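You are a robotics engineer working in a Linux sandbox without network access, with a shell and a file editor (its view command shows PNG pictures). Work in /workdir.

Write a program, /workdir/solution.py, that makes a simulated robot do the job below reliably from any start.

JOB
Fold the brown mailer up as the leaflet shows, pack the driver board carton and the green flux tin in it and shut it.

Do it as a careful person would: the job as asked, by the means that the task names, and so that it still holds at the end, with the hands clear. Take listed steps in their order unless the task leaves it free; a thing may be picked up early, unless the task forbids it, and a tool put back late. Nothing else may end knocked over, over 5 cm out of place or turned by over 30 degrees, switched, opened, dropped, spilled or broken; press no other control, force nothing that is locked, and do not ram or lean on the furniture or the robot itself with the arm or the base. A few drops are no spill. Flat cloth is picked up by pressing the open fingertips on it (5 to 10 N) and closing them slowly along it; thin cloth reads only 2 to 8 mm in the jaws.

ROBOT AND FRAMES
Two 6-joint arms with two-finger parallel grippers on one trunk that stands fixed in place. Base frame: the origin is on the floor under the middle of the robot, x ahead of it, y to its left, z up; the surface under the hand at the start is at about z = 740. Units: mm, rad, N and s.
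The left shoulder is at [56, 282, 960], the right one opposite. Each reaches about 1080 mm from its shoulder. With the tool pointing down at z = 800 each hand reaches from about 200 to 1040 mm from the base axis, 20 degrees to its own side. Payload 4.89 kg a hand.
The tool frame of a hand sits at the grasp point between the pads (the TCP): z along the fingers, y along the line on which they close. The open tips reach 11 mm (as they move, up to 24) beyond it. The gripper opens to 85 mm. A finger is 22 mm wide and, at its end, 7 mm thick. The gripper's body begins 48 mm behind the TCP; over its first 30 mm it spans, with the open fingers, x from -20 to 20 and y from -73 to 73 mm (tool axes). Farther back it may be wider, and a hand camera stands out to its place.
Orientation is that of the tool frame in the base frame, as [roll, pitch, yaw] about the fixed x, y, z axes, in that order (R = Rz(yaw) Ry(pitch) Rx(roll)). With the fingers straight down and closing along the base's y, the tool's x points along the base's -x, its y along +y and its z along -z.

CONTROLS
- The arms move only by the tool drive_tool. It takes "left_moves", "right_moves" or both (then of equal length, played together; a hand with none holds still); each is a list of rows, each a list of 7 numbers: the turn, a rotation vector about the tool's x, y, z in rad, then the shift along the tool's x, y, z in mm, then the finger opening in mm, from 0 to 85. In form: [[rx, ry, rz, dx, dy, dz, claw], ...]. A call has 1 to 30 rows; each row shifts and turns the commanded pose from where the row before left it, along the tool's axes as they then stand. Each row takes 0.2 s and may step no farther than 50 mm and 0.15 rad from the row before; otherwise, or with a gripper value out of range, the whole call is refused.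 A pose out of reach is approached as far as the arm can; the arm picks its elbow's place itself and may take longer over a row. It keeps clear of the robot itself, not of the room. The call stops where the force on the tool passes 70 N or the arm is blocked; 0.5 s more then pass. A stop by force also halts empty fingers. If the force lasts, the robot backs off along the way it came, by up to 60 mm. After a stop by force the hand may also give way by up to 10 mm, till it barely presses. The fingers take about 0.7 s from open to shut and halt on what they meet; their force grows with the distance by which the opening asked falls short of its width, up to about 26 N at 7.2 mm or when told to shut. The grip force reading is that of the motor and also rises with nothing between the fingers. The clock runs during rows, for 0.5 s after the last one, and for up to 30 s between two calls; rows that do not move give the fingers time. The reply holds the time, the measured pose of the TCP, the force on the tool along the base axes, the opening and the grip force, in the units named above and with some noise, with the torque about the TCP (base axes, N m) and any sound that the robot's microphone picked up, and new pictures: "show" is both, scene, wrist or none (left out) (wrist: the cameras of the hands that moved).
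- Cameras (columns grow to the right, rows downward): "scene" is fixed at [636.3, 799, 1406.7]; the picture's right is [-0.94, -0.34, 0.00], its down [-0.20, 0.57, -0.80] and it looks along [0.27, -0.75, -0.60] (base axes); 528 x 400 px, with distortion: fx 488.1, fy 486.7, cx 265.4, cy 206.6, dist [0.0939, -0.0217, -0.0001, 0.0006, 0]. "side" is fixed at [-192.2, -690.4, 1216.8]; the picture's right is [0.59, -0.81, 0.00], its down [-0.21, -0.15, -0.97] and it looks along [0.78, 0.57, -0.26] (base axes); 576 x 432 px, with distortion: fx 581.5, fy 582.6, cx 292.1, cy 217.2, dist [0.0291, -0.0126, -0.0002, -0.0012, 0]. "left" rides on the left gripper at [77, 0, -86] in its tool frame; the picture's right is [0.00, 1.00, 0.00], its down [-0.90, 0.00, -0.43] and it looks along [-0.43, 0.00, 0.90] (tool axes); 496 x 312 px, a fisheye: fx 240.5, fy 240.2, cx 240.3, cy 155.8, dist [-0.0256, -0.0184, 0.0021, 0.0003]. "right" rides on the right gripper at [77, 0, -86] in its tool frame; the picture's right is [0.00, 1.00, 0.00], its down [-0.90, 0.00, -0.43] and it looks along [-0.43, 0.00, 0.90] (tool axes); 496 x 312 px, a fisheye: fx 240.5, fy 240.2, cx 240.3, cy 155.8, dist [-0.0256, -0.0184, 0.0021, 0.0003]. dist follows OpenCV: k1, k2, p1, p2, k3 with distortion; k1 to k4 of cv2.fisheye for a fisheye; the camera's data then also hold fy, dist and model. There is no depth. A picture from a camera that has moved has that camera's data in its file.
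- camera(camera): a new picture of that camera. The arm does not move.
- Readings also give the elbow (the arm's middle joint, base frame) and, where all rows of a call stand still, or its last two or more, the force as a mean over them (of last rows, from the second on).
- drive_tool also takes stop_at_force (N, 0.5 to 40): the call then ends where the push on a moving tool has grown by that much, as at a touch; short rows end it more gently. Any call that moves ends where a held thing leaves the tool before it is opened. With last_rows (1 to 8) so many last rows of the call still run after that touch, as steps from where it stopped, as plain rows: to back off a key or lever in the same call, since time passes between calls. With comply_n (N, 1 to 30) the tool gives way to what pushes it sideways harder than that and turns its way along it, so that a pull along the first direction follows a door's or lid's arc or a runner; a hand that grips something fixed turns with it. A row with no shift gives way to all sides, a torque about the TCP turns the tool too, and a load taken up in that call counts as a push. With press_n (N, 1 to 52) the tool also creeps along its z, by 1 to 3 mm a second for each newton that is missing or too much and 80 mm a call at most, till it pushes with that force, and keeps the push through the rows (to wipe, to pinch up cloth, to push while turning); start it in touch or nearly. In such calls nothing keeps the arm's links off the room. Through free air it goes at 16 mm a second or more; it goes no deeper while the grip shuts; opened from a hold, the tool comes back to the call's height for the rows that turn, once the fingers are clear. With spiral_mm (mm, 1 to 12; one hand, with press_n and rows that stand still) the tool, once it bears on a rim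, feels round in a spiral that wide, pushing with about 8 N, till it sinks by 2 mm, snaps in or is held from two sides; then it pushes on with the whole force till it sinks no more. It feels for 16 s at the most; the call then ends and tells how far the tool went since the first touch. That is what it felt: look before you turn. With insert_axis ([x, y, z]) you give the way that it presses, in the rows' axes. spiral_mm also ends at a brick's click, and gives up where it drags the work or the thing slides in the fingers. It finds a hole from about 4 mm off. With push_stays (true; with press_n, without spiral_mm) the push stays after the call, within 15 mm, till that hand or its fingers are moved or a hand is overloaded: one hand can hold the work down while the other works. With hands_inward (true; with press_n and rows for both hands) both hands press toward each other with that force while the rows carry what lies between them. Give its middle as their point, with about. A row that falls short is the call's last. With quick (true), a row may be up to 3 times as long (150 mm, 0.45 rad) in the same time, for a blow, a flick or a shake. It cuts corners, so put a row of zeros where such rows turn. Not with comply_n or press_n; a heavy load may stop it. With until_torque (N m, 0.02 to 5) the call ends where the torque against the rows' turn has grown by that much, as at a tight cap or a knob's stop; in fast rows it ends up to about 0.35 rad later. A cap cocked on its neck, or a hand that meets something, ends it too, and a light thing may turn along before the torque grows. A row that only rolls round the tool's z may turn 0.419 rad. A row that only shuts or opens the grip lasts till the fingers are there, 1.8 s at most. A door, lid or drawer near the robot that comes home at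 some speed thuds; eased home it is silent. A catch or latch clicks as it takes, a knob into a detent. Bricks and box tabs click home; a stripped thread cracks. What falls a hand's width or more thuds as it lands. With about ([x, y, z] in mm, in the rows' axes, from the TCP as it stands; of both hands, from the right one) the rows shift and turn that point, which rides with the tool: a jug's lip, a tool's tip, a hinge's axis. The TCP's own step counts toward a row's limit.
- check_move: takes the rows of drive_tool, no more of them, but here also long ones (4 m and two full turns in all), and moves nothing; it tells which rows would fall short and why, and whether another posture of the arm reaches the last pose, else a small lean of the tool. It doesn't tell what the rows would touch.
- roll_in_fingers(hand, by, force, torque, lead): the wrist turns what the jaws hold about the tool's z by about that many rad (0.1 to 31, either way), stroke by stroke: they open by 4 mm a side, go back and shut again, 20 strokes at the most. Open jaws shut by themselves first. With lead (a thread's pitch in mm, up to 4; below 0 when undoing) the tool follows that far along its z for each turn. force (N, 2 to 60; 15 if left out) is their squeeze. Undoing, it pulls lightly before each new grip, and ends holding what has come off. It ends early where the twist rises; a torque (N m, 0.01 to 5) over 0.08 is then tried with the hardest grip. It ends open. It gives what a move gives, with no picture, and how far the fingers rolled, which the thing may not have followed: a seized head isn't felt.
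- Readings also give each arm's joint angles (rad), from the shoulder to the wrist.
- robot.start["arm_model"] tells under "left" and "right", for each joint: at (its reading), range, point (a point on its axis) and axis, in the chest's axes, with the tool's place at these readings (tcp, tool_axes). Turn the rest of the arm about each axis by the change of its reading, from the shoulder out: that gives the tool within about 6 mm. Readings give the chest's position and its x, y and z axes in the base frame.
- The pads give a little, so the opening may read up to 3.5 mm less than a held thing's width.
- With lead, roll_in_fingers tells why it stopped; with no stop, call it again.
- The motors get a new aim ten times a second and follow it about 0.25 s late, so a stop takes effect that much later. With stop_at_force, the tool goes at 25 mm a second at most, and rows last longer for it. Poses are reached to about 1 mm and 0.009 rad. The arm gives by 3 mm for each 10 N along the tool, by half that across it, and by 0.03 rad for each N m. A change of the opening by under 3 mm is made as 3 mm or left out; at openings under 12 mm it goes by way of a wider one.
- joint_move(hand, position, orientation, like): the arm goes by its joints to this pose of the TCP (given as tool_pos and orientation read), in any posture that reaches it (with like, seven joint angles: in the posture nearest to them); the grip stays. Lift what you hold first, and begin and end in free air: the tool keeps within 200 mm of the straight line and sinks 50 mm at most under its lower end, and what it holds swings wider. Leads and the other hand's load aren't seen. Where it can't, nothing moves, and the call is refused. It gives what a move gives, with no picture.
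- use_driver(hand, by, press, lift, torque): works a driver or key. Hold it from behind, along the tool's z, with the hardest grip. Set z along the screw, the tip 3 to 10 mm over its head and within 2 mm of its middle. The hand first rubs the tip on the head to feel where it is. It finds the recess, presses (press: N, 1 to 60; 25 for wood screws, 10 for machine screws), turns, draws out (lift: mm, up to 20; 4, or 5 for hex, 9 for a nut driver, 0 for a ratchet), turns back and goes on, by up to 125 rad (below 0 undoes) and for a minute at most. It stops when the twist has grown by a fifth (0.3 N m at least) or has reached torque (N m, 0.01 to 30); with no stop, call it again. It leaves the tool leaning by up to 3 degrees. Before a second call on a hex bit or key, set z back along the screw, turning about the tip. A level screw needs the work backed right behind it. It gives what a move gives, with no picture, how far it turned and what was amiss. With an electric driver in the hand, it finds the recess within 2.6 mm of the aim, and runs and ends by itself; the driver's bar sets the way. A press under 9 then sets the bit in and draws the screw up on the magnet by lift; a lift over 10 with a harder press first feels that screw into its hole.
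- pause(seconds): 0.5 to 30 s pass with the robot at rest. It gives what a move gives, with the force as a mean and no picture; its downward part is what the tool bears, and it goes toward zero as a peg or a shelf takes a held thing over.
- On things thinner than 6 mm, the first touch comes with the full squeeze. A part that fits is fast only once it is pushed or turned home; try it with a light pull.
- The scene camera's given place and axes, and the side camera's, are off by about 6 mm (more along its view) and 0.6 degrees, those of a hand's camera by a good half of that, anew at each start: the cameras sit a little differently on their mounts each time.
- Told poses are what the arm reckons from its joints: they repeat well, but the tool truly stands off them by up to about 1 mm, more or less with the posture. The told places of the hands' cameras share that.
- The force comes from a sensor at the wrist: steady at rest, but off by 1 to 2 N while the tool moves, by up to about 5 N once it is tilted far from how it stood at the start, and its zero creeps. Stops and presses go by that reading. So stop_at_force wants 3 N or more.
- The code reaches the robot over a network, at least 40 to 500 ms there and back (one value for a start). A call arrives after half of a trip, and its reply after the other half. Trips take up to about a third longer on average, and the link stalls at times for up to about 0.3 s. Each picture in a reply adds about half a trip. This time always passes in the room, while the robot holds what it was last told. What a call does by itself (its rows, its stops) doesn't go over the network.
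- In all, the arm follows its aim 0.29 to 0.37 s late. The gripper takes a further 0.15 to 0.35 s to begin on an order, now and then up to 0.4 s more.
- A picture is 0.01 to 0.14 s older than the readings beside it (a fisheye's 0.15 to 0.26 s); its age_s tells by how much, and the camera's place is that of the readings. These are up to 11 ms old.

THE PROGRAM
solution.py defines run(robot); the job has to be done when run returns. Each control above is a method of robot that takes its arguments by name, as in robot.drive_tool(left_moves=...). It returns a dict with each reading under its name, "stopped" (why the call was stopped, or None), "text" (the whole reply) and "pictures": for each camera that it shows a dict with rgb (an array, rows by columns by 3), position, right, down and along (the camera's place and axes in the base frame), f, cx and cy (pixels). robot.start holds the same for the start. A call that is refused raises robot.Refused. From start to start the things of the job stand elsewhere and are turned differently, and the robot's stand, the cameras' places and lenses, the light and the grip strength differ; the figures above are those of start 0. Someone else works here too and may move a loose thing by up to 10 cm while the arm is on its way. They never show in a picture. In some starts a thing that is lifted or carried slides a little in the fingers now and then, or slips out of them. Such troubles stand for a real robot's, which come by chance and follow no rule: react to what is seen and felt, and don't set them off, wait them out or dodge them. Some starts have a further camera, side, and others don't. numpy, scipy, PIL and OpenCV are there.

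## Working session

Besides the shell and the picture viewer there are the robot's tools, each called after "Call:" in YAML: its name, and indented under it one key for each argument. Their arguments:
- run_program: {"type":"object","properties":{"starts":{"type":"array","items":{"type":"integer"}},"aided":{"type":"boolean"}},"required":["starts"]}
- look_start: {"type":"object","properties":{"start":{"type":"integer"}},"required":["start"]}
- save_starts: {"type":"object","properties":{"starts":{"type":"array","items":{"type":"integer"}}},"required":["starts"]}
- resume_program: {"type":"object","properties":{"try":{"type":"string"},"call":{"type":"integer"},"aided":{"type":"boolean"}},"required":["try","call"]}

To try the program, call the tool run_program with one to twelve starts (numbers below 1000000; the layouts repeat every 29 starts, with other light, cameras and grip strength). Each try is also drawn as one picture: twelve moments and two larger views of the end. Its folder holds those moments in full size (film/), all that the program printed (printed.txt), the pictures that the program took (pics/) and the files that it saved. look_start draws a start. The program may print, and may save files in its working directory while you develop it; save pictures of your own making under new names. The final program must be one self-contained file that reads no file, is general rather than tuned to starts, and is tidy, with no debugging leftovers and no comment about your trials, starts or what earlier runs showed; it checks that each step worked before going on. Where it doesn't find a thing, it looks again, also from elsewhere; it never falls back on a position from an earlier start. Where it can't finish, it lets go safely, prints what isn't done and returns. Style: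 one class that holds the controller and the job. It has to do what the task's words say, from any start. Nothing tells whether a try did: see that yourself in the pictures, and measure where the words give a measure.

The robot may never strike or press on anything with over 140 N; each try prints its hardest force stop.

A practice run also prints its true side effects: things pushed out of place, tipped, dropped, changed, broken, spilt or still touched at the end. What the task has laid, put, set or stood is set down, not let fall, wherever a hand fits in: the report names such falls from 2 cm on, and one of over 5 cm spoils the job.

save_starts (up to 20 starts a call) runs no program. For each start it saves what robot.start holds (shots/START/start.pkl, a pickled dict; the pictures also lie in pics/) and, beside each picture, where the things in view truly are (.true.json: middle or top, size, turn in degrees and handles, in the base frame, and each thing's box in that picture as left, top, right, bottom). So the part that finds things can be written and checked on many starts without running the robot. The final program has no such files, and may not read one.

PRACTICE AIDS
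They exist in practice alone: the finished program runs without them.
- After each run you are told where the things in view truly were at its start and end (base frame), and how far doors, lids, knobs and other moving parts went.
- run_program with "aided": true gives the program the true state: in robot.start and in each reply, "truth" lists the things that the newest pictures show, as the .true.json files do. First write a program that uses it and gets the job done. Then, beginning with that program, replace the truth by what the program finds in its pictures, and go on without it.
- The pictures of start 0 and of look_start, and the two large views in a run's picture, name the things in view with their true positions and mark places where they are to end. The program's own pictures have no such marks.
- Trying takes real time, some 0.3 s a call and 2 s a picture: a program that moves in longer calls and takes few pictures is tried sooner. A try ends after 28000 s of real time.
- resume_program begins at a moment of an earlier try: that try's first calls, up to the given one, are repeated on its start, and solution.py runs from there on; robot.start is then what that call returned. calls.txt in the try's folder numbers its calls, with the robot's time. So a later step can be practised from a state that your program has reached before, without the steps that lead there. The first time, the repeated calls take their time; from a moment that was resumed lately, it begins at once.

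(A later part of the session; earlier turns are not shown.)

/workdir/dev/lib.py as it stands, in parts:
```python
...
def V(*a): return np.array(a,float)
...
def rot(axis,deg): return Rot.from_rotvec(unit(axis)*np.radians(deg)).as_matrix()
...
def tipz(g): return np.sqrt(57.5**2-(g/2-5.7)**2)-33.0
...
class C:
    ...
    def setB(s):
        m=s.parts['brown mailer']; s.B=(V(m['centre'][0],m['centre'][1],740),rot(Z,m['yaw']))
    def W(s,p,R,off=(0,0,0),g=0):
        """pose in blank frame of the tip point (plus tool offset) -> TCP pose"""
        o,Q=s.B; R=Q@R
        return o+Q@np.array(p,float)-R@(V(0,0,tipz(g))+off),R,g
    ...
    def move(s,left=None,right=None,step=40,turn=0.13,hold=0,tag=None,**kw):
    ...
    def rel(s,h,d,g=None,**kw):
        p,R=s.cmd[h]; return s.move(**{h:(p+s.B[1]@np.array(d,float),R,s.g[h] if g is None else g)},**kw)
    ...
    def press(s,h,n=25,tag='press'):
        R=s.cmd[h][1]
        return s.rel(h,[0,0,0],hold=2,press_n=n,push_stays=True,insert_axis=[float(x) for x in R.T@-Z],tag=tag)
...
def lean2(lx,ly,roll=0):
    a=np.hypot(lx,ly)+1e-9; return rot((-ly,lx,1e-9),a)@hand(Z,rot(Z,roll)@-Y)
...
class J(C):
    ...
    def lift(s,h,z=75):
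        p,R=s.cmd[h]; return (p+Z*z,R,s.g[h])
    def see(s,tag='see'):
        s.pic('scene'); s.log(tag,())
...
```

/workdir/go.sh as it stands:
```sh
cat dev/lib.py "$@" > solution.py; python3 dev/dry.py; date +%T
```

Call:
run_program:
  starts: [0,10,22,24,28,20,13,9]
  aided: true

```text
start 0: the program ran to its end; ended at 64 s after 31 calls; force stops 0; side effects: none; picture: runs/031_start0/film.png
truly, at the start (base frame, mm): brown mailer middle [824.0, 223.0, 741.0], turned 135.0 degrees; driver board carton middle [660.0, -75.0, 748.0], turned 8.0 degrees; brown mailer inside top [821.0, 220.0, 743.0], turned 135.0 degrees; green flux tin middle [816.0, -208.0, 748.0], turned -89.0 degrees; duster middle [699.0, -276.0, 757.0], its own corners [[765.0, -186.0, 741.0], [799.0, -281.0, 746.0], [630.0, -288.0, 749.0], [645.0, -199.0, 741.0]], 25% lying open; brown mailer right back ear middle [683.0, 244.0, 741.0], turned to 0.0 degrees (shut 90.0, open 0.0); brown mailer right lid wing middle [630.0, 174.0, 741.0], turned to 0.0 degrees (shut 90.0, open 0.0); brown mailer right inner wall middle [691.0, 354.0, 741.0], turned to 0.0 degrees (shut 90.0, open 0.0); brown mailer right wall top middle [714.0, 332.0, 741.0], turned to 0.0 degrees (shut 90.0, open 0.0); brown mailer right outer wall middle [737.0, 309.0, 741.0], turned to -0.0 degrees (shut 90.0, open 0.0); green wax stick middle [890.0, -240.0, 775.0], turned -90.0 degrees; blue polishing block middle [890.0, -310.0, 766.0], turned -90.0 degrees; brown mailer lid middle [704.0, 102.0, 741.0], turned to -0.0 degrees (shut 90.0, open 0.0); brown mailer back wall middle [763.0, 162.0, 741.0], turned to -0.0 degrees (shut 90.0, open 0.0); brown mailer tuck flap middle [648.0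, 45.0, 741.0], turned to -0.0 degrees (shut 90.0, open 0.0); brown mailer left lid wing middle [777.0, 29.0, 741.0], turned to 0.0 degrees (shut 90.0, open 0.0)
truly, at the end (base frame, mm): brown mailer middle [720.0, 235.0, 742.0], turned 149.0 degrees; driver board carton middle [660.0, -75.0, 748.0], turned 8.0 degrees; brown mailer inside top [718.0, 231.0, 743.0], turned 149.0 degrees; green flux tin middle [816.0, -208.0, 748.0], turned -89.0 degrees; brown mailer back wall middle [676.0, 161.0, 741.0], turned to 0.0 degrees (shut 90.0, open 0.0); duster middle [699.0, -276.0, 757.0], its own corners [[765.0, -186.0, 741.0], [799.0, -281.0, 746.0], [630.0, -288.0, 749.0], [645.0, -199.0, 741.0]], 25% lying open; brown mailer right back ear middle [578.0, 222.0, 742.0], turned to 1.1 degrees (shut 90.0, open 0.0); brown mailer left back ear middle [775.0, 103.0, 742.0], turned to 0.7 degrees (shut 90.0, open 0.0); brown mailer lid middle [632.0, 90.0, 742.0], turned to 0.0 degrees (shut 90.0, open 0.0); brown mailer right outer wall middle [615.0, 298.0, 742.0], turned to 0.4 degrees (shut 90.0, open 0.0); brown mailer front wall middle [764.0, 308.0, 742.0], turned to 0.2 degrees (shut 90.0, open 0.0); brown mailer left outer wall middle [825.0, 171.0, 742.0], turned to 0.0 degrees (shut 90.0, open 0.0); brown mailer right wall top middle [587.0, 315.0, 742.0], turned to -0.0 degrees (shut 90.0, open 0.0); brown mailer right lid wing middle [543.0, 142.0, 742.0], turned to 0.4 degrees (shut 90.0, open 0.0); brown mailer left lid wing middle [720.0, 36.0, 742.0], turned to 0.4 degrees (shut 90.0, open 0.0); brown mailer left wall top middle [853.0, 155.0, 742.0], turned to -0.0 degrees (shut 90.0, open 0.0)
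truly, parts that move: brown mailer right back ear turns from 90 (shut) to 0 (open) degrees: 0 at the start, 0 to 1.1 on the way, 1.1 at the end; brown mailer right lid wing turns from 90 (shut) to 0 (open) degrees: 0 at the start, 0 to 0.4 on the way, 0.4 at the end; brown mailer right inner wall turns from 90 (shut) to 0 (open) degrees: 0 at the start, 0 to 0 on the way, -0 at the end; brown mailer right wall top turns from 90 (shut) to 0 (open) degrees: 0 at the start, 0 to 0 on the way, -0 at the end; brown mailer right outer wall turns from 90 (shut) to 0 (open) degrees: -0 at the start, -0 to 0.6 on the way, 0.4 at the end; brown mailer lid turns from 90 (shut) to 0 (open) degrees: -0 at the start, -0 to 0.1 on the way, 0 at the end; brown mailer back wall turns from 90 (shut) to 0 (open) degrees: -0 at the start, -0 to 0.1 on the way, 0 at the end; brown mailer tuck flap turns from 90 (shut) to 0 (open) degrees: -0 at the start, -0 to -0 on the way, -0 at the end

start 10: the program ran to its end; ended at 71 s after 31 calls; force stops 0; side effects: none; picture: runs/031_start10/film.png
truly, at the start (base frame, mm): brown mailer middle [851.0, 157.0, 741.0], turned 74.0 degrees; driver board carton middle [685.0, -52.0, 748.0], turned 135.0 degrees; brown mailer inside top [848.0, 158.0, 743.0], turned 74.0 degrees; green flux tin middle [949.0, -81.0, 748.0], turned -13.0 degrees; brown mailer tuck flap middle [611.0, 224.0, 741.0], turned to -0.0 degrees (shut 90.0, open 0.0); brown mailer lid middle [688.0, 202.0, 741.0], turned to -0.0 degrees (shut 90.0, open 0.0); duster middle [699.0, -326.0, 757.0], its own corners [[765.0, -236.0, 741.0], [799.0, -331.0, 746.0], [630.0, -338.0, 749.0], [645.0, -249.0, 741.0]], 25% lying open; brown mailer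 left lid wing middle [660.0, 103.0, 741.0], turned to 0.0 degrees (shut 90.0, open 0.0); brown mailer right lid wing middle [715.0, 302.0, 741.0], turned to 0.0 degrees (shut 90.0, open 0.0); brown mailer back wall middle [769.0, 180.0, 741.0], turned to -0.0 degrees (shut 90.0, open 0.0); brown mailer left inner wall middle [801.0, -23.0, 741.0], turned to 0.0 degrees (shut 90.0, open 0.0); brown mailer left back ear middle [740.0, 69.0, 741.0], turned to 0.0 degrees (shut 90.0, open 0.0); brown mailer left wall top middle [810.0, 8.0, 741.0], turned to 0.0 degrees (shut 90.0, open 0.0)
truly, at the end (base frame, mm): brown mailer middle [745.0, 175.0, 742.0], turned 73.0 degrees; driver board carton middle [681.0, -66.0, 748.0], turned 149.0 degrees; brown mailer inside top [741.0, 176.0, 743.0], turned 73.0 degrees; green flux tin middle [949.0, -81.0, 748.0], turned -13.0 degrees; brown mailer back wall middle [663.0, 200.0, 741.0], turned to 0.0 degrees (shut 90.0, open 0.0); duster middle [699.0, -326.0, 757.0], its own corners [[765.0, -236.0, 741.0], [799.0, -331.0, 746.0], [630.0, -338.0, 749.0], [645.0, -249.0, 741.0]], 25% lying open; brown mailer right back ear middle [698.0, 310.0, 742.0], turned to 0.6 degrees (shut 90.0, open 0.0); brown mailer lid middle [583.0, 224.0, 742.0], turned to 0.1 degrees (shut 90.0, open 0.0); brown mailer left back ear middle [631.0, 90.0, 742.0], turned to 1.0 degrees (shut 90.0, open 0.0); brown mailer right outer wall middle [781.0, 292.0, 742.0], turned to 0.1 degrees (shut 90.0, open 0.0); brown mailer left outer wall middle [710.0, 58.0, 742.0], turned to 0.3 degrees (shut 90.0, open 0.0); brown mailer front wall middle [827.0, 150.0, 742.0], turned to 0.2 degrees (shut 90.0, open 0.0); brown mailer right lid wing middle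 [612.0, 324.0, 742.0], turned to 0.9 degrees (shut 90.0, open 0.0); brown mailer left lid wing middle [552.0, 126.0, 742.0], turned to 0.8 degrees (shut 90.0, open 0.0); brown mailer right wall top middle [790.0, 323.0, 742.0], turned to 0.0 degrees (shut 90.0, open 0.0); brown mailer left wall top middle [700.0, 27.0, 742.0], turned to 0.1 degrees (shut 90.0, open 0.0)
truly, parts that move: brown mailer tuck flap turns from 90 (shut) to 0 (open) degrees: -0 at the start, -0 to -0 on the way, -0 at the end; brown mailer lid turns from 90 (shut) to 0 (open) degrees: -0 at the start, -0 to 0.1 on the way, 0.1 at the end; brown mailer left lid wing turns from 90 (shut) to 0 (open) degrees: 0 at the start, 0 to 0.8 on the way, 0.8 at the end; brown mailer right lid wing turns from 90 (shut) to 0 (open) degrees: 0 at the start, 0 to 0.9 on the way, 0.9 at the end; brown mailer back wall turns from 90 (shut) to 0 (open) degrees: -0 at the start, -0 to -0 on the way, 0 at the end; brown mailer left inner wall turns from 90 (shut) to 0 (open) degrees: 0 at the start, 0 to 0 on the way, 0 at the end; brown mailer left back ear turns from 90 (shut) to 0 (open) degrees: 0 at the start, 0 to 1 on the way, 1 at the end; brown mailer left wall top turns from 90 (shut) to 0 (open) degrees: 0 at the start, 0 to 0.1 on the way, 0.1 at the end

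start 22: the program ran to its end; ended at 63 s after 31 calls; force stops 0; side effects: none; picture: runs/031_start22/film.png
truly, at the start (base frame, mm): brown mailer middle [887.0, 91.0, 741.0], turned 92.0 degrees; driver board carton middle [703.0, -114.0, 748.0], turned 145.0 degrees; brown mailer inside top [883.0, 91.0, 743.0], turned 92.0 degrees; green flux tin middle [824.0, -215.0, 748.0], turned 50.0 degrees; duster middle [700.0, -326.0, 757.0], its own corners [[765.0, -236.0, 741.0], [800.0, -331.0, 746.0], [630.0, -338.0, 749.0], [645.0, -249.0, 741.0]], 25% lying open; green wax stick middle [890.0, -290.0, 775.0], turned -90.0 degrees; blue polishing block middle [890.0, -360.0, 766.0], turned -90.0 degrees; brown mailer right lid wing middle [713.0, 188.0, 741.0], turned to 0.0 degrees (shut 90.0, open 0.0); brown mailer right back ear middle [799.0, 202.0, 741.0], turned to 0.0 degrees (shut 90.0, open 0.0); dusting brush middle [950.0, -250.0, 776.0], turned -90.0 degrees; brown mailer right inner wall middle [880.0, 277.0, 741.0], turned to 0.0 degrees (shut 90.0, open 0.0); brown mailer left lid wing middle [721.0, -19.0, 741.0], turned to 0.0 degrees (shut 90.0, open 0.0); orange oil bottle middle [955.0, -320.0, 780.0], turned -90.0 degrees; brown mailer right wall top middle [881.0, 246.0, 741.0], turned to 0.0 degrees (shut 90.0, open 0.0); metal polish bottle middle [955.0, -390.0, 781.0], turned -90.0 degrees; brown mailer right outer wall middle [883.0, 213.0, 741.0], turned to -0.0 degrees (shut 90.0, open 0.0)
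truly, at the end (base frame, mm): brown mailer middle [753.0, 203.0, 742.0], turned 110.0 degrees; driver board carton middle [703.0, -114.0, 748.0], turned 145.0 degrees; brown mailer inside top [749.0, 202.0, 743.0], turned 110.0 degrees; green flux tin middle [824.0, -215.0, 748.0], turned 50.0 degrees; brown mailer back wall middle [672.0, 174.0, 741.0], turned to 0.0 degrees (shut 90.0, open 0.0); duster middle [700.0, -326.0, 757.0], its own corners [[765.0, -236.0, 741.0], [800.0, -331.0, 746.0], [630.0, -338.0, 749.0], [645.0, -249.0, 741.0]], 25% lying open; brown mailer right back ear middle [635.0, 283.0, 742.0], turned to 1.0 degrees (shut 90.0, open 0.0); brown mailer lid middle [593.0, 146.0, 742.0], turned to 0.0 degrees (shut 90.0, open 0.0); brown mailer right outer wall middle [711.0, 319.0, 742.0], turned to 0.2 degrees (shut 90.0, open 0.0); brown mailer left back ear middle [712.0, 67.0, 742.0], turned to 0.9 degrees (shut 90.0, open 0.0); brown mailer front wall middle [833.0, 232.0, 742.0], turned to 0.2 degrees (shut 90.0, open 0.0); brown mailer left outer wall middle [794.0, 88.0, 742.0], turned to 0.1 degrees (shut 90.0, open 0.0); brown mailer right lid wing middle [557.0, 243.0, 742.0], turned to 0.6 degrees (shut 90.0, open 0.0); brown mailer right wall top middle [700.0, 349.0, 742.0], turned to -0.0 degrees (shut 90.0, open 0.0); brown mailer left lid wing middle [627.0, 49.0, 742.0], turned to 0.9 degrees (shut 90.0, open 0.0); brown mailer left wall top middle [805.0, 58.0, 742.0], turned to -0.1 degrees (shut 90.0, open 0.0)
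truly, parts that move: brown mailer right lid wing turns from 90 (shut) to 0 (open) degrees: 0 at the start, 0 to 0.6 on the way, 0.6 at the end; brown mailer right back ear turns from 90 (shut) to 0 (open) degrees: 0 at the start, 0 to 1 on the way, 1 at the end; brown mailer right inner wall turns from 90 (shut) to 0 (open) degrees: 0 at the start, 0 to 0 on the way, 0 at the end; brown mailer left lid wing turns from 90 (shut) to 0 (open) degrees: 0 at the start, 0 to 0.9 on the way, 0.9 at the end; brown mailer right wall top turns from 90 (shut) to 0 (open) degrees: 0 at the start, 0 to 0 on the way, -0 at the end; brown mailer right outer wall turns from 90 (shut) to 0 (open) degrees: -0 at the start, -0 to 0.2 on the way, 0.2 at the end; brown mailer tuck flap turns from 90 (shut) to 0 (open) degrees: -0 at the start, -0 to -0 on the way, -0 at the end; brown mailer left back ear turns from 90 (shut) to 0 (open) degrees: 0 at the start, 0 to 0.9 on the way, 0.9 at the end

start 24: the program ran to its end; ended at 52 s after 31 calls; force stops 0; side effects: none; picture: runs/031_start24/film.png
truly, at the start (base frame, mm): brown mailer middle [794.0, 308.0, 741.0], turned -180.0 degrees; driver board carton middle [660.0, 24.0, 748.0], turned 26.0 degrees; brown mailer inside top [794.0, 304.0, 743.0], turned -180.0 degrees; green flux tin middle [767.0, -57.0, 748.0], turned -32.0 degrees; brown mailer right front ear middle [679.0, 391.0, 741.0], turned to -0.0 degrees (shut 90.0, open 0.0); brown mailer right inner wall middle [608.0, 306.0, 741.0], turned to -0.0 degrees (shut 90.0, open 0.0); brown mailer right wall top middle [640.0, 307.0, 741.0], turned to -0.0 degrees (shut 90.0, open 0.0); brown mailer right outer wall middle [672.0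, 307.0, 741.0], turned to -0.0 degrees (shut 90.0, open 0.0); brown mailer front wall middle [794.0, 393.0, 741.0], turned to 0.0 degrees (shut 90.0, open 0.0); duster middle [699.0, -276.0, 757.0], its own corners [[765.0, -186.0, 741.0], [799.0, -281.0, 746.0], [630.0, -288.0, 749.0], [645.0, -199.0, 741.0]], 25% lying open; brown mailer right back ear middle [680.0, 223.0, 741.0], turned to 0.0 degrees (shut 90.0, open 0.0)
truly, at the end (base frame, mm): brown mailer middle [679.0, 248.0, 741.0], turned -165.0 degrees; driver board carton middle [620.0, -13.0, 748.0], turned 8.0 degrees; brown mailer inside top [680.0, 244.0, 743.0], turned -165.0 degrees; green flux tin middle [767.0, -57.0, 748.0], turned -32.0 degrees; brown mailer back wall middle [701.0, 165.0, 741.0], turned to -0.0 degrees (shut 90.0, open 0.0); duster middle [699.0, -276.0, 757.0], its own corners [[765.0, -186.0, 741.0], [799.0, -281.0, 746.0], [630.0, -288.0, 749.0], [645.0, -199.0, 741.0]], 25% lying open; brown mailer lid middle [722.0, 84.0, 742.0], turned to 0.0 degrees (shut 90.0, open 0.0); brown mailer left back ear middle [812.0, 196.0, 742.0], turned to 0.4 degrees (shut 90.0, open 0.0); brown mailer right back ear middle [589.0, 137.0, 742.0], turned to 0.9 degrees (shut 90.0, open 0.0); brown mailer left outer wall middle [797.0, 279.0, 742.0], turned to 0.0 degrees (shut 90.0, open 0.0); brown mailer right outer wall middle [561.0, 217.0, 742.0], turned to 0.2 degrees (shut 90.0, open 0.0); brown mailer front wall middle [657.0, 331.0, 742.0], turned to 0.2 degrees (shut 90.0, open 0.0); brown mailer left lid wing middle [822.0, 110.0, 742.0], turned to 0.3 degrees (shut 90.0, open 0.0); brown mailer right lid wing middle [623.0, 57.0, 742.0], turned to 0.3 degrees (shut 90.0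, open 0.0); brown mailer left wall top middle [829.0, 288.0, 742.0], turned to -0.0 degrees (shut 90.0, open 0.0); brown mailer right wall top middle [529.0, 209.0, 742.0], turned to -0.0 degrees (shut 90.0, open 0.0)
truly, parts that move: brown mailer right front ear turns from 90 (shut) to 0 (open) degrees: -0 at the start, -0 to 0.5 on the way, 0.5 at the end; brown mailer right inner wall turns from 90 (shut) to 0 (open) degrees: -0 at the start, -0 to -0 on the way, -0 at the end; brown mailer right wall top turns from 90 (shut) to 0 (open) degrees: -0 at the start, -0 to -0 on the way, -0 at the end; brown mailer right outer wall turns from 90 (shut) to 0 (open) degrees: -0 at the start, -0 to 0.2 on the way, 0.2 at the end; brown mailer front wall turns from 90 (shut) to 0 (open) degrees: 0 at the start, 0 to 0.2 on the way, 0.2 at the end; brown mailer right back ear turns from 90 (shut) to 0 (open) degrees: 0 at the start, 0 to 0.9 on the way, 0.9 at the end; brown mailer right lid wing turns from 90 (shut) to 0 (open) degrees: 0 at the start, 0 to 0.3 on the way, 0.3 at the end; brown mailer back wall turns from 90 (shut) to 0 (open) degrees: -0 at the start, -0 to -0 on the way, -0 at the end

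start 28: the program ran to its end; ended at 64 s after 31 calls; force stops 0; side effects: none; picture: runs/031_start28/film.png
truly, at the start (base frame, mm): brown mailer middle [731.0, 262.0, 741.0], turned 62.0 degrees; driver board carton middle [952.0, -17.0, 748.0], turned -98.0 degrees; brown mailer inside top [728.0, 263.0, 743.0], turned 62.0 degrees; green flux tin middle [628.0, -53.0, 748.0], turned 155.0 degrees; duster middle [700.0, -176.0, 757.0], its own corners [[765.0, -86.0, 741.0], [800.0, -181.0, 746.0], [630.0, -188.0, 749.0], [645.0, -99.0, 741.0]], 25% lying open; brown mailer right lid wing middle [629.0, 433.0, 741.0], turned to 0.0 degrees (shut 90.0, open 0.0); brown mailer lid middle [582.0, 341.0, 741.0], turned to -0.0 degrees (shut 90.0, open 0.0); brown mailer right back ear middle [711.0, 402.0, 741.0], turned to 0.0 degrees (shut 90.0, open 0.0); brown mailer tuck flap middle [511.0, 379.0, 741.0], turned to -0.0 degrees (shut 90.0, open 0.0); brown mailer back wall middle [656.0, 302.0, 741.0], turned to -0.0 degrees (shut 90.0, open 0.0); green wax stick middle [890.0, -140.0, 775.0], turned -90.0 degrees; blue polishing block middle [890.0, -210.0, 766.0], turned -90.0 degrees; brown mailer right outer wall middle [789.0, 370.0, 741.0], turned to -0.0 degrees (shut 90.0, open 0.0); brown mailer right wall top middle [804.0, 398.0, 741.0], turned to 0.0 degrees (shut 90.0, open 0.0); brown mailer right inner wall middle [819.0, 426.0, 741.0], turned to 0.0 degrees (shut 90.0, open 0.0); brown mailer left lid wing middle [532.0, 250.0, 741.0], turned to 0.0 degrees (shut 90.0, open 0.0)
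truly, at the end (base frame, mm): brown mailer middle [731.0, 173.0, 742.0], turned 59.0 degrees; driver board carton middle [952.0, -17.0, 748.0], turned -98.0 degrees; brown mailer inside top [728.0, 175.0, 743.0], turned 59.0 degrees; green flux tin middle [628.0, -53.0, 748.0], turned 155.0 degrees; brown mailer back wall middle [658.0, 217.0, 741.0], turned to -0.0 degrees (shut 90.0, open 0.0); brown mailer right back ear middle [718.0, 315.0, 742.0], turned to 1.0 degrees (shut 90.0, open 0.0); brown mailer left back ear middle [600.0, 118.0, 742.0], turned to 1.2 degrees (shut 90.0, open 0.0); brown mailer lid middle [586.0, 260.0, 742.0], turned to 0.1 degrees (shut 90.0, open 0.0); brown mailer front wall middle [804.0, 129.0, 742.0], turned to 0.2 degrees (shut 90.0, open 0.0); brown mailer right outer wall middle [794.0, 278.0, 742.0], turned to 0.1 degrees (shut 90.0, open 0.0); brown mailer left outer wall middle [668.0, 68.0, 742.0], turned to 0.4 degrees (shut 90.0, open 0.0); brown mailer right wall top middle [811.0, 306.0, 742.0], turned to -0.0 degrees (shut 90.0, open 0.0); brown mailer left wall top middle [652.0, 40.0, 742.0], turned to -0.0 degrees (shut 90.0, open 0.0); brown mailer right lid wing middle [638.0, 349.0, 742.0], turned to 0.7 degrees (shut 90.0, open 0.0); brown mailer left lid wing middle [532.0, 172.0, 742.0], turned to 0.6 degrees (shut 90.0, open 0.0); brown mailer right front ear middle [863.0, 228.0, 742.0], turned to 0.3 degrees (shut 90.0, open 0.0)
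truly, parts that move: brown mailer right lid wing turns from 90 (shut) to 0 (open) degrees: 0 at the start, 0 to 0.7 on the way, 0.7 at the end; brown mailer lid turns from 90 (shut) to 0 (open) degrees: -0 at the start, -0 to 0.1 on the way, 0.1 at the end; brown mailer right back ear turns from 90 (shut) to 0 (open) degrees: 0 at the start, 0 to 1 on the way, 1 at the end; brown mailer tuck flap turns from 90 (shut) to 0 (open) degrees: -0 at the start, -0 to -0 on the way, -0 at the end; brown mailer back wall turns from 90 (shut) to 0 (open) degrees: -0 at the start, -0 to -0 on the way, -0 at the end; brown mailer right outer wall turns from 90 (shut) to 0 (open) degrees: -0 at the start, -0 to 0.1 on the way, 0.1 at the end; brown mailer right wall top turns from 90 (shut) to 0 (open) degrees: 0 at the start, 0 to 0 on the way, -0 at the end; brown mailer right inner wall turns from 90 (shut) to 0 (open) degrees: 0 at the start, 0 to 0 on the way, 0 at the end

start 20: the program ran to its end; ended at 57 s after 31 calls; force stops 0; side effects: none; picture: runs/031_start20/film.png
truly, at the start (base frame, mm): brown mailer middle [810.0, 173.0, 741.0], turned -14.0 degrees; driver board carton middle [762.0, -85.0, 748.0], turned 136.0 degrees; brown mailer inside top [811.0, 177.0, 743.0], turned -14.0 degrees; green flux tin middle [905.0, -69.0, 748.0], turned -160.0 degrees; brown mailer left lid wing middle [752.0, 364.0, 741.0], turned to 0.0 degrees (shut 90.0, open 0.0); brown mailer left back ear middle [720.0, 283.0, 741.0], turned to 0.0 degrees (shut 90.0, open 0.0); brown mailer left inner wall middle [629.0, 219.0, 741.0], turned to -0.0 degrees (shut 90.0, open 0.0); brown mailer left wall top middle [660.0, 211.0, 741.0], turned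 to -0.0 degrees (shut 90.0, open 0.0); brown mailer left outer wall middle [692.0, 203.0, 741.0], turned to -0.0 degrees (shut 90.0, open 0.0); brown mailer lid middle [852.0, 337.0, 741.0], turned to -0.0 degrees (shut 90.0, open 0.0); brown mailer back wall middle [831.0, 256.0, 741.0], turned to -0.0 degrees (shut 90.0, open 0.0); brown mailer tuck flap middle [872.0, 415.0, 741.0], turned to -0.0 degrees (shut 90.0, open 0.0); duster middle [749.0, -226.0, 757.0], its own corners [[815.0, -136.0, 741.0], [849.0, -231.0, 746.0], [680.0, -238.0, 749.0], [695.0, -149.0, 741.0]], 25% lying open; brown mailer left front ear middle [678.0, 120.0, 741.0], turned to -0.0 degrees (shut 90.0, open 0.0); brown mailer right lid wing middle [952.0, 312.0, 741.0], turned to 0.0 degrees (shut 90.0, open 0.0); brown mailer front wall middle [789.0, 90.0, 741.0], turned to 0.0 degrees (shut 90.0, open 0.0)
truly, at the end (base frame, mm): brown mailer middle [725.0, 147.0, 742.0], turned -21.0 degrees; driver board carton middle [762.0, -85.0, 748.0], turned 136.0 degrees; brown mailer inside top [726.0, 151.0, 743.0], turned -21.0 degrees; green flux tin middle [905.0, -69.0, 748.0], turned -160.0 degrees; brown mailer back wall middle [756.0, 227.0, 742.0], turned to -0.0 degrees (shut 90.0, open 0.0); brown mailer lid middle [786.0, 305.0, 742.0], turned to 0.0 degrees (shut 90.0, open 0.0); brown mailer right back ear middle [862.0, 184.0, 742.0], turned to 0.1 degrees (shut 90.0, open 0.0); brown mailer left back ear middle [648.0, 267.0, 742.0], turned to 1.0 degrees (shut 90.0, open 0.0); brown mailer right outer wall middle [839.0, 103.0, 742.0], turned to 0.1 degrees (shut 90.0, open 0.0); brown mailer left outer wall middle [611.0, 191.0, 742.0], turned to 0.0 degrees (shut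 90.0, open 0.0); brown mailer front wall middle [694.0, 68.0, 742.0], turned to 0.3 degrees (shut 90.0, open 0.0); brown mailer right lid wing middle [883.0, 269.0, 742.0], turned to 0.5 degrees (shut 90.0, open 0.0); brown mailer left lid wing middle [690.0, 343.0, 742.0], turned to 0.4 degrees (shut 90.0, open 0.0); brown mailer right wall top middle [869.0, 91.0, 742.0], turned to 0.0 degrees (shut 90.0, open 0.0); brown mailer left wall top middle [580.0, 203.0, 742.0], turned to -0.1 degrees (shut 90.0, open 0.0); brown mailer right front ear middle [801.0, 27.0, 742.0], turned to 0.4 degrees (shut 90.0, open 0.0)
truly, parts that move: brown mailer left lid wing turns from 90 (shut) to 0 (open) degrees: 0 at the start, 0 to 0.4 on the way, 0.4 at the end; brown mailer left back ear turns from 90 (shut) to 0 (open) degrees: 0 at the start, 0 to 1 on the way, 1 at the end; brown mailer left inner wall turns from 90 (shut) to 0 (open) degrees: -0 at the start, -0 to -0 on the way, -0 at the end; brown mailer left wall top turns from 90 (shut) to 0 (open) degrees: -0 at the start, -0.1 to -0 on the way, -0.1 at the end; brown mailer left outer wall turns from 90 (shut) to 0 (open) degrees: -0 at the start, -0 to 0.3 on the way, 0 at the end; brown mailer lid turns from 90 (shut) to 0 (open) degrees: -0 at the start, -0 to -0 on the way, 0 at the end; brown mailer back wall turns from 90 (shut) to 0 (open) degrees: -0 at the start, -0 to -0 on the way, -0 at the end; brown mailer tuck flap turns from 90 (shut) to 0 (open) degrees: -0 at the start, -0 to -0 on the way, -0 at the end

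start 13: the program ran to its end; ended at 41 s after 29 calls; force stops 0; side effects: none; picture: runs/031_start13/film.png
truly, at the start (base frame, mm): brown mailer middle [758.0, 60.0, 741.0], turned -76.0 degrees; driver board carton middle [760.0, -244.0, 748.0], turned -66.0 degrees; brown mailer inside top [762.0, 61.0, 743.0], turned -76.0 degrees; green flux tin middle [908.0, -137.0, 748.0], turned 143.0 degrees; duster middle [750.0, -376.0, 757.0], its own corners [[815.0, -286.0, 741.0], [850.0, -381.0, 746.0], [680.0, -388.0, 749.0], [695.0, -299.0, 741.0]], 25% lying open; green wax stick middle [940.0, -340.0, 775.0], turned -90.0 degrees; blue polishing block middle [940.0, -410.0, 766.0], turned -90.0 degrees; brown mailer left front ear middle [648.0, 150.0, 741.0], turned to -0.0 degrees (shut 90.0, open 0.0); brown mailer right inner wall middle [804.0, -121.0, 741.0], turned to 0.0 degrees (shut 90.0, open 0.0); brown mailer left wall top middle [720.0, 210.0, 741.0], turned to 0.0 degrees (shut 90.0, open 0.0); brown mailer left inner wall middle [712.0, 241.0, 741.0], turned to 0.0 degrees (shut 90.0, open 0.0); brown mailer left outer wall middle [728.0, 178.0, 741.0], turned to -0.0 degrees (shut 90.0, open 0.0); dusting brush middle [1000.0, -300.0, 776.0], turned -90.0 degrees; brown mailer right wall top middle [796.0, -90.0, 741.0], turned to 0.0 degrees (shut 90.0, open 0.0); orange oil bottle middle [1005.0, -370.0, 780.0], turned -90.0 degrees; brown mailer right front ear middle [704.0, -72.0, 741.0], turned to -0.0 degrees (shut 90.0, open 0.0)
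truly, at the end (base frame, mm): brown mailer middle [685.0, 182.0, 741.0], turned -89.0 degrees; driver board carton middle [760.0, -244.0, 748.0], turned -66.0 degrees; brown mailer inside top [689.0, 182.0, 743.0], turned -89.0 degrees; green flux tin middle [908.0, -137.0, 748.0], turned 143.0 degrees; brown mailer back wall middle [771.0, 183.0, 742.0], turned to 0.0 degrees (shut 90.0, open 0.0); brown mailer left back ear middle [768.0, 298.0, 742.0], turned to 0.4 degrees (shut 90.0, open 0.0); brown mailer lid middle [855.0, 184.0, 742.0], turned to -0.0 degrees (shut 90.0, open 0.0); brown mailer left outer wall middle [684.0, 304.0, 742.0], turned to 0.1 degrees (shut 90.0, open 0.0); brown mailer right back ear middle [771.0, 68.0, 742.0], turned to 0.0 degrees (shut 90.0, open 0.0); brown mailer left lid wing middle [854.0, 287.0, 742.0], turned to 0.2 degrees (shut 90.0, open 0.0); brown mailer front wall middle [600.0, 181.0, 742.0], turned to 0.2 degrees (shut 90.0, open 0.0); brown mailer right outer wall middle [687.0, 59.0, 742.0], turned to 0.3 degrees (shut 90.0, open 0.0); brown mailer left wall top middle [683.0, 337.0, 742.0], turned to -0.0 degrees (shut 90.0, open 0.0); brown mailer right lid wing middle [857.0, 81.0, 742.0], turned to 0.4 degrees (shut 90.0, open 0.0); duster middle [750.0, -376.0, 757.0], its own corners [[815.0, -286.0, 741.0], [850.0, -381.0, 746.0], [680.0, -388.0, 749.0], [695.0, -299.0, 741.0]], 25% lying open; brown mailer left front ear middle [600.0, 296.0, 742.0], turned to 0.3 degrees (shut 90.0, open 0.0)
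truly, parts that move: brown mailer left front ear turns from 90 (shut) to 0 (open) degrees: -0 at the start, -0 to 0.3 on the way, 0.3 at the end; brown mailer right inner wall turns from 90 (shut) to 0 (open) degrees: 0 at the start, 0 to 0 on the way, 0 at the end; brown mailer left wall top turns from 90 (shut) to 0 (open) degrees: 0 at the start, 0 to 0 on the way, -0 at the end; brown mailer left inner wall turns from 90 (shut) to 0 (open) degrees: 0 at the start, 0 to 0 on the way, 0 at the end; brown mailer left outer wall turns from 90 (shut) to 0 (open) degrees: -0 at the start, -0 to 0.3 on the way, 0.1 at the end; brown mailer right wall top turns from 90 (shut) to 0 (open) degrees: 0 at the start, 0 to 0.1 on the way, 0.1 at the end; brown mailer right front ear turns from 90 (shut) to 0 (open) degrees: -0 at the start, -0 to -0 on the way, 0 at the end; brown mailer right outer wall turns from 90 (shut) to 0 (open) degrees: -0 at the start, -0 to 0.3 on the way, 0.3 at the end

start 9: the program ran to its end; ended at 46 s after 29 calls; force stops 0; side effects: none; picture: runs/031_start9/film.png
truly, at the start (base frame, mm): brown mailer middle [754.0, 293.0, 741.0], turned -96.0 degrees; driver board carton middle [935.0, 95.0, 748.0], turned 23.0 degrees; brown mailer inside top [758.0, 293.0, 743.0], turned -96.0 degrees; green flux tin middle [1008.0, -11.0, 748.0], turned 32.0 degrees; brown mailer left front ear middle [683.0, 417.0, 741.0], turned to -0.0 degrees (shut 90.0, open 0.0); brown mailer front wall middle [669.0, 303.0, 741.0], turned to 0.0 degrees (shut 90.0, open 0.0); brown mailer left outer wall middle [767.0, 415.0, 741.0], turned to -0.0 degrees (shut 90.0, open 0.0); brown mailer left wall top middle [771.0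, 447.0, 741.0], turned to 0.0 degrees (shut 90.0, open 0.0); brown mailer right front ear middle [658.0, 188.0, 741.0], turned to -0.0 degrees (shut 90.0, open 0.0); brown mailer left inner wall middle [774.0, 479.0, 741.0], turned to 0.0 degrees (shut 90.0, open 0.0)
truly, at the end (base frame, mm): brown mailer middle [689.0, 206.0, 742.0], turned -88.0 degrees; driver board carton middle [939.0, 85.0, 748.0], turned 35.0 degrees; brown mailer inside top [693.0, 206.0, 743.0], turned -88.0 degrees; green flux tin middle [1008.0, -11.0, 748.0], turned 32.0 degrees; brown mailer back wall middle [774.0, 209.0, 742.0], turned to 0.0 degrees (shut 90.0, open 0.0); brown mailer right back ear middle [777.0, 94.0, 742.0], turned to 0.4 degrees (shut 90.0, open 0.0); brown mailer lid middle [858.0, 212.0, 742.0], turned to -0.0 degrees (shut 90.0, open 0.0); brown mailer right outer wall middle [693.0, 83.0, 742.0], turned to 0.1 degrees (shut 90.0, open 0.0); brown mailer left back ear middle [769.0, 323.0, 742.0], turned to 0.0 degrees (shut 90.0, open 0.0); brown mailer front wall middle [603.0, 203.0, 742.0], turned to 0.3 degrees (shut 90.0, open 0.0); brown mailer right lid wing middle [863.0, 109.0, 742.0], turned to 0.2 degrees (shut 90.0, open 0.0); brown mailer left outer wall middle [684.0, 328.0, 742.0], turned to 0.1 degrees (shut 90.0, open 0.0); brown mailer right wall top middle [694.0, 51.0, 742.0], turned to -0.1 degrees (shut 90.0, open 0.0); brown mailer left lid wing middle [855.0, 315.0, 742.0], turned to 0.4 degrees (shut 90.0, open 0.0); brown mailer right front ear middle [609.0, 88.0, 742.0], turned to 0.4 degrees (shut 90.0, open 0.0); brown mailer left wall top middle [683.0, 360.0, 742.0], turned to 0.0 degrees (shut 90.0, open 0.0)
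truly, parts that move: brown mailer left front ear turns from 90 (shut) to 0 (open) degrees: -0 at the start, -0 to -0 on the way, 0 at the end; brown mailer front wall turns from 90 (shut) to 0 (open) degrees: 0 at the start, 0 to 0.3 on the way, 0.3 at the end; brown mailer left outer wall turns from 90 (shut) to 0 (open) degrees: -0 at the start, -0 to 0.3 on the way, 0.1 at the end; brown mailer left wall top turns from 90 (shut) to 0 (open) degrees: 0 at the start, 0 to 0.1 on the way, 0 at the end; brown mailer right front ear turns from 90 (shut) to 0 (open) degrees: -0 at the start, -0 to 0.4 on the way, 0.4 at the end; brown mailer left inner wall turns from 90 (shut) to 0 (open) degrees: 0 at the start, 0 to 0 on the way, 0 at the end; brown mailer right outer wall turns from 90 (shut) to 0 (open) degrees: -0 at the start, -0 to 0.1 on the way, 0.1 at the end; brown mailer right wall top turns from 90 (shut) to 0 (open) degrees: 0 at the start, -0.1 to 0 on the way, -0.1 at the end
```

```bash
cd /workdir; for s in 0 20 13; do cut -c1-130 runs/031_start$s/log.txt; done; grep -h real runs/031*/log.txt; ls -l --time-style=full-iso runs/031*/log.txt runs/031*/solution.py | awk '{print $7,$9}'
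```

```text
[start] 0s L(197.7 130.5 274.4)g85F(0.0 0.0 0.0) R(-182.8 404.8 253.1)g85F(0.0 0.0 0.0) |box(0 0 1)0 
[over] 12s L(0.3 30.6 6.3)g85F(-0.6 -0.0 0.6) RF(-0 -0 0) |box(0 0 1)0 
[press] 14s L(-0.0 30.2 1.6)g86F(3.7 0.0 17.7) RF(-0 -0 -0) |box(0 0 1)0 
[drag] 24s L(-0.4 30.9 -0.8)g88F(-4.3 1.4 11.4) RF(-0 0 0) |box(-42 114 2)-126 
[placed] 26s LF(0 -0 -1) RF(-0 0 0) |box(-41 114 2)-126 
[seen] 43s L(1.8 51.9 279.4)g85F(0.1 0.2 0.2) R(525.1 -111.8 268.3)g85F(0.0 0.1 0.2) |box(-41 114 2)-126 
[over] 47s L(0.2 29.3 7.3)g85F(-0.3 0.3 0.8) RF(-0 -0 0) |box(0 0 2)0 
[press] 48s L(0.1 29.4 1.4)g86F(5.1 1.7 20.6) RF(-0 -0 -0) |box(0 0 1)0 
[drag] 57s L(0.9 29.5 -1.0)g88F(-4.3 2.0 12.3) RF(0 0 0) |box(-40 87 2)-121 lbe=1 rbe=1
[placed] 60s LF(-0 -0 0) RF(0 0 -0) |box(-40 87 2)-121 lbe=1 rbe=1
[seen] 63s L(-0.1 58.6 283.8)g0F(-0.9 0.3 0.1) R(525.2 -111.8 268.3)g85F(-0.1 0.3 -0.2) |box(-40 87 2)-121 lbe=1 rbe=1
real 80.15449237823486
[start] 0s L(-173.8 141.6 252.9)g85F(0.0 0.0 0.0) R(-58.7 -457.7 324.3)g85F(0.0 0.0 0.0) |box(0 0 1)0 
[over] 11s L(0.7 27.9 7.2)g85e(1 -2 0)F(-0.1 0.3 -0.2) RF(0 0 0) |box(0 0 1)0 
[press] 12s L(0.7 28.0 2.8)g86F(-5.4 -0.9 18.0) RF(1 0 -0) |box(0 0 1)0 
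[drag] 21s L(-0.1 29.7 -0.1)g88F(-6.0 -0.1 15.5) RF(-0 1 0) |box(42 65 1)71 lbe=1
[placed] 23s LF(-0 0 -0) RF(-0 0 0) |box(42 66 2)71 lbe=1
[seen] 37s L(3.6 52.7 279.2)g85F(-0.2 0.3 -0.3) R(525.9 -162.2 268.7)g85F(-0.4 0.1 0.3) |box(42 66 2)71 lbe=1
[over] 42s L(0.3 29.6 7.0)g85F(0.2 -0.3 -0.1) RF(0 0 0) |box(0 0 2)0 lbe=1
[press] 44s L(0.5 29.4 2.7)g86F(-5.6 -0.9 17.9) RF(0 0 0) |box(0 0 1)0 lbe=1
[drag] 52s L(0.2 30.3 -0.5)g88F(-3.1 2.5 11.2) RF(-0 0 0) |box(48 42 1)69 lbe=1
[placed] 54s LF(0 -0 -1) RF(-0 0 0) |box(48 42 2)69 lbe=1
[seen] 57s L(-0.9 60.3 284.1)g0F(0.2 -0.2 -0.4) R(525.8 -162.3 268.8)g85F(-0.3 0.4 -0.1) |box(48 42 2)69 lbe=1
real 86.14047193527222
[start] 0s L(-160.3 -113.7 316.7)g85F(0.0 0.0 0.0) R(375.9 -133.1 227.7)g85F(0.0 0.0 0.0) |box(0 0 1)0 
[over] 10s L(-0.8 30.2 7.7)g85F(-0.1 0.1 0.8) RF(0 -0 1) |box(0 0 1)0 
[press] 11s L(-0.5 30.2 2.3)g86F(-2.5 -3.5 14.0) RF(1 0 1) |box(0 0 1)0 
[drag] 14s L(1.6 32.5 1.9)g86F(4.5 3.2 14.6) RF(0 -0 1) |box(41 12 1)4 
[placed] 17s LF(0 0 -0) RF(0 -0 0) |box(41 11 2)4 
[seen] 29s L(1.9 52.6 279.6)g85F(0.5 0.2 0.4) R(525.9 -162.9 269.9)g85F(0.3 -0.0 0.8) |box(41 11 2)4 
[over] 34s L(-0.7 30.0 7.2)g85F(0.0 0.1 0.5) RF(1 -0 1) |box(0 0 2)0 
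[press] 35s L(-0.4 30.2 2.0)g86F(-2.6 -2.7 18.5) RF(1 1 0) |box(0 0 1)0 
[drag] 37s L(1.6 31.0 1.9)g86F(4.0 1.2 14.0) RF(1 0 0) |box(14 3 1)1 
[placed] 39s LF(0 -0 -0) RF(1 -1 0) |box(13 2 1)1 
[seen] 41s L(-0.7 60.1 283.8)g0F(0.1 0.1 0.1) R(526.0 -162.9 269.9)g85F(0.5 -0.6 0.3) |box(13 2 1)1 
real 66.54451775550842
real 80.15449237823486
real 90.33096051216125
real 66.54451775550842
real 86.14047193527222
real 93.99178743362427
real 80.78021669387817
real 84.69003367424011
real 58.88141918182373
13:11:14.983236280 runs/031_start0/log.txt
13:09:51.373983613 runs/031_start0/solution.py
13:11:22.618133582 runs/031_start10/log.txt
13:09:49.306352176 runs/031_start10/solution.py
13:10:33.766367603 runs/031_start13/log.txt
13:09:22.472580414 runs/031_start13/solution.py
13:10:53.357647337 runs/031_start20/log.txt
13:09:22.276480332 runs/031_start20/solution.py
13:11:01.461239132 runs/031_start22/log.txt
13:09:22.611671786 runs/031_start22/solution.py
13:10:48.159196917 runs/031_start24/log.txt
13:09:21.686537513 runs/031_start24/solution.py
13:11:19.501649382 runs/031_start28/log.txt
13:09:51.518898291 runs/031_start28/solution.py
13:10:53.190826101 runs/031_start9/log.txt
13:09:50.967220696 runs/031_start9/solution.py
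```

```bash
cd /workdir; cat > dev/e6.py <<'E'
def run(robot):
    s=J(robot); s.setB(); R=lean2(0,0)
    def keep(h,n): return dict(press_n=n,push_stays=True)
    s.move(left=[s.W([0,20,120],R),s.W([0,20,7],R)]); s.press(L,15)
    for d,st,n in(((-60,0),5,15),((60,0),15,15),((-60,0),15,30),((60,0),15,6),((0,-40),10,15),((0,40),10,15)):
        s.see(''); s.setB(); s.rel(L,[*d,0],step=st,hold=2,**keep(L,n),tag=f'{d} {st} {n}'); s.see()
    s.rel(L,[0,0,40]); s.see(); s.setB()
    RL,RR=lean2(-10,0),lean2(10,0)
    s.move(left=[s.W([-180,0,60],RL),s.W([-180,0,7],RL)],right=[s.W([180,0,120],RR),s.W([180,0,7],RR)])
    s.move(left=s.W([-180,0,4],RL),right=s.W([180,0,4],RR),hold=3,press_n=15,push_stays=True,tag='both')
    o,Q=s.B
    for a,n in((30,20),(0,8)):
        a0=np.degrees(np.arctan2(*(Q.T@s.B[1])[[1,0],0])); P={L:[],Rr:[]}
        z={h:(s.cmd[h][0]+s.cmd[h][1][:,2]*tipz(0))[2]-740 for h in P}
        for b in np.linspace(a0,a,n+1)[1:]:
            s.B=(o,Q@rot(Z,b)); P[L].append(s.W([-180,0,z[L]],RL)); P[Rr].append(s.W([180,0,z[Rr]],RR))
        s.move(**P,hold=2,press_n=15,push_stays=True,tag=f'rot{a}'); s.see()
    s.move(left=s.lift(L,40),right=s.lift(Rr,40)); s.see(); s.setB(); o,Q=s.B
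    RL=RR=lean2(0,0,90); RL=lean2(0,0,-90)
    A,B=V(-165,-75,0),V(165,75,0)
    s.move(left=[s.W(A+Z*45,RL),s.W(A+Z*4,RL),s.W(A+Z*0.3,RL)],right=[s.W(B+Z*45,RR),s.W(B+Z*4,RR),s.W(B+Z*0.3,RR)],tag='corner')
    P={L:[],Rr:[]}
    for b in np.linspace(0,-40,13)[1:]:
        s.B=(o,Q@rot(Z,b)); P[L].append(s.W(A+Z*.3,RL)); P[Rr].append(s.W(B+Z*.3,RR))
    s.move(**P,tag='edge'); s.see()
    s.move(left=s.lift(L,40),right=s.lift(Rr,40)); s.see()
E
./go.sh dev/e6.py; python3 dev/dry.py 785 204 -89
```

```text
dry ok 17 calls 38 s
13:13:29
call 12 right BAD (16, 25, array([ 0.33,  1.52,  0.03,  1.49,  1.4 , -0.14]), array([867.,  39., 768.])) ['run:260', '<module>:34']
call 13 right BAD (0, 52, array([ 0.33,  1.54,  0.03,  1.46,  1.4 , -0.15]), array([869.,  40., 768.])) ['run:260', '<module>:34']
call 15 right BAD (12, 41, array([ 0.37,  1.48,  0.03,  1.45,  1.57, -1.21]), array([863.,  40., 809.])) ['run:264', '<module>:34']
dry ok 17 calls 39 s
```

```bash
cd /workdir; sed -i 's/((0,40),10,15))/((0,-40),5,15))/; s/RL,RR=lean2(-10,0),lean2(10,0)/RL,RR=lean2(-10,-10),lean2(10,-10)/' dev/e6.py; ./go.sh dev/e6.py; python3 dev/dry.py 715 204 -89
```

```text
dry ok 17 calls 39 s
13:13:45
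dry ok 17 calls 39 s
```

Call:
run_program:
  starts: [3]
  aided: true

```text
start 3: the program ran to its end; ended at 47 s after 35 calls; force stops 1, the hardest at 70 N; side effects: none; picture: runs/032_start3/film.png
truly, at the start (base frame, mm): brown mailer middle [785.0, 204.0, 741.0], turned -89.0 degrees; driver board carton middle [734.0, -98.0, 748.0], turned -85.0 degrees; brown mailer inside top [789.0, 204.0, 743.0], turned -89.0 degrees; green flux tin middle [921.0, -22.0, 748.0], turned -5.0 degrees; duster middle [749.0, -226.0, 757.0], its own corners [[815.0, -136.0, 741.0], [849.0, -231.0, 746.0], [680.0, -238.0, 749.0], [695.0, -149.0, 741.0]], 25% lying open; brown mailer left front ear middle [699.0, 318.0, 741.0], turned to -0.0 degrees (shut 90.0, open 0.0); brown mailer front wall middle [699.0, 204.0, 741.0], turned to 0.0 degrees (shut 90.0, open 0.0); brown mailer left outer wall middle [783.0, 327.0, 741.0], turned to -0.0 degrees (shut 90.0, open 0.0); brown mailer left wall top middle [783.0, 359.0, 741.0], turned to 0.0 degrees (shut 90.0, open 0.0); brown mailer left inner wall middle [783.0, 391.0, 741.0], turned to 0.0 degrees (shut 90.0, open 0.0); brown mailer right inner wall middle [787.0, 18.0, 741.0], turned to 0.0 degrees (shut 90.0, open 0.0); brown mailer right front ear middle [702.0, 89.0, 741.0], turned to -0.0 degrees (shut 90.0, open 0.0); brown mailer right wall top middle [786.0, 50.0, 741.0], turned to 0.0 degrees (shut 90.0, open 0.0); green wax stick middle [940.0, -190.0, 775.0], turned -90.0 degrees; brown mailer left back ear middle [868.0, 320.0, 741.0], turned to 0.0 degrees (shut 90.0, open 0.0); blue polishing block middle [940.0, -260.0, 766.0], turned -90.0 degrees
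truly, at the end (base frame, mm): brown mailer middle [759.0, 198.0, 742.0], turned -107.0 degrees; driver board carton middle [734.0, -98.0, 748.0], turned -85.0 degrees; brown mailer inside top [763.0, 197.0, 743.0], turned -107.0 degrees; green flux tin middle [921.0, -22.0, 748.0], turned -5.0 degrees; brown mailer right inner wall middle [704.0, 19.0, 742.0], turned to 0.1 degrees (shut 90.0, open 0.0); brown mailer left inner wall middle [814.0, 376.0, 742.0], turned to 0.1 degrees (shut 90.0, open 0.0); brown mailer left wall top middle [805.0, 346.0, 742.0], turned to -0.1 degrees (shut 90.0, open 0.0); brown mailer right wall top middle [713.0, 50.0, 742.0], turned to -0.0 degrees (shut 90.0, open 0.0); brown mailer left outer wall middle [795.0, 315.0, 742.0], turned to 0.0 degrees (shut 90.0, open 0.0); brown mailer right outer wall middle [723.0, 81.0, 742.0], turned to 0.0 degrees (shut 90.0, open 0.0); brown mailer left front ear middle [712.0, 332.0, 742.0], turned to 0.1 degrees (shut 90.0, open 0.0); brown mailer right back ear middle [805.0, 63.0, 742.0], turned to 0.1 degrees (shut 90.0, open 0.0); brown mailer right front ear middle [644.0, 113.0, 742.0], turned to 0.0 degrees (shut 90.0, open 0.0); brown mailer left back ear middle [873.0, 283.0, 742.0], turned to 0.1 degrees (shut 90.0, open 0.0); brown mailer right lid wing middle [891.0, 49.0, 742.0], turned to 0.1 degrees (shut 90.0, open 0.0); brown mailer front wall middle [677.0, 223.0, 742.0], turned to 0.2 degrees (shut 90.0, open 0.0)
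truly, parts that move: brown mailer left front ear turns from 90 (shut) to 0 (open) degrees: -0 at the start, -0 to 0.1 on the way, 0.1 at the end; brown mailer front wall turns from 90 (shut) to 0 (open) degrees: 0 at the start, 0 to 0.2 on the way, 0.2 at the end; brown mailer left outer wall turns from 90 (shut) to 0 (open) degrees: -0 at the start, -0 to 0.6 on the way, 0 at the end; brown mailer left wall top turns from 90 (shut) to 0 (open) degrees: 0 at the start, -0.3 to 0 on the way, -0.1 at the end; brown mailer left inner wall turns from 90 (shut) to 0 (open) degrees: 0 at the start, 0 to 0.4 on the way, 0.1 at the end; brown mailer right inner wall turns from 90 (shut) to 0 (open) degrees: 0 at the start, 0 to 0.6 on the way, 0.1 at the end; brown mailer right front ear turns from 90 (shut) to 0 (open) degrees: -0 at the start, -0 to -0 on the way, 0 at the end; brown mailer right wall top turns from 90 (shut) to 0 (open) degrees: 0 at the start, -0.6 to 0 on the way, -0 at the end
```

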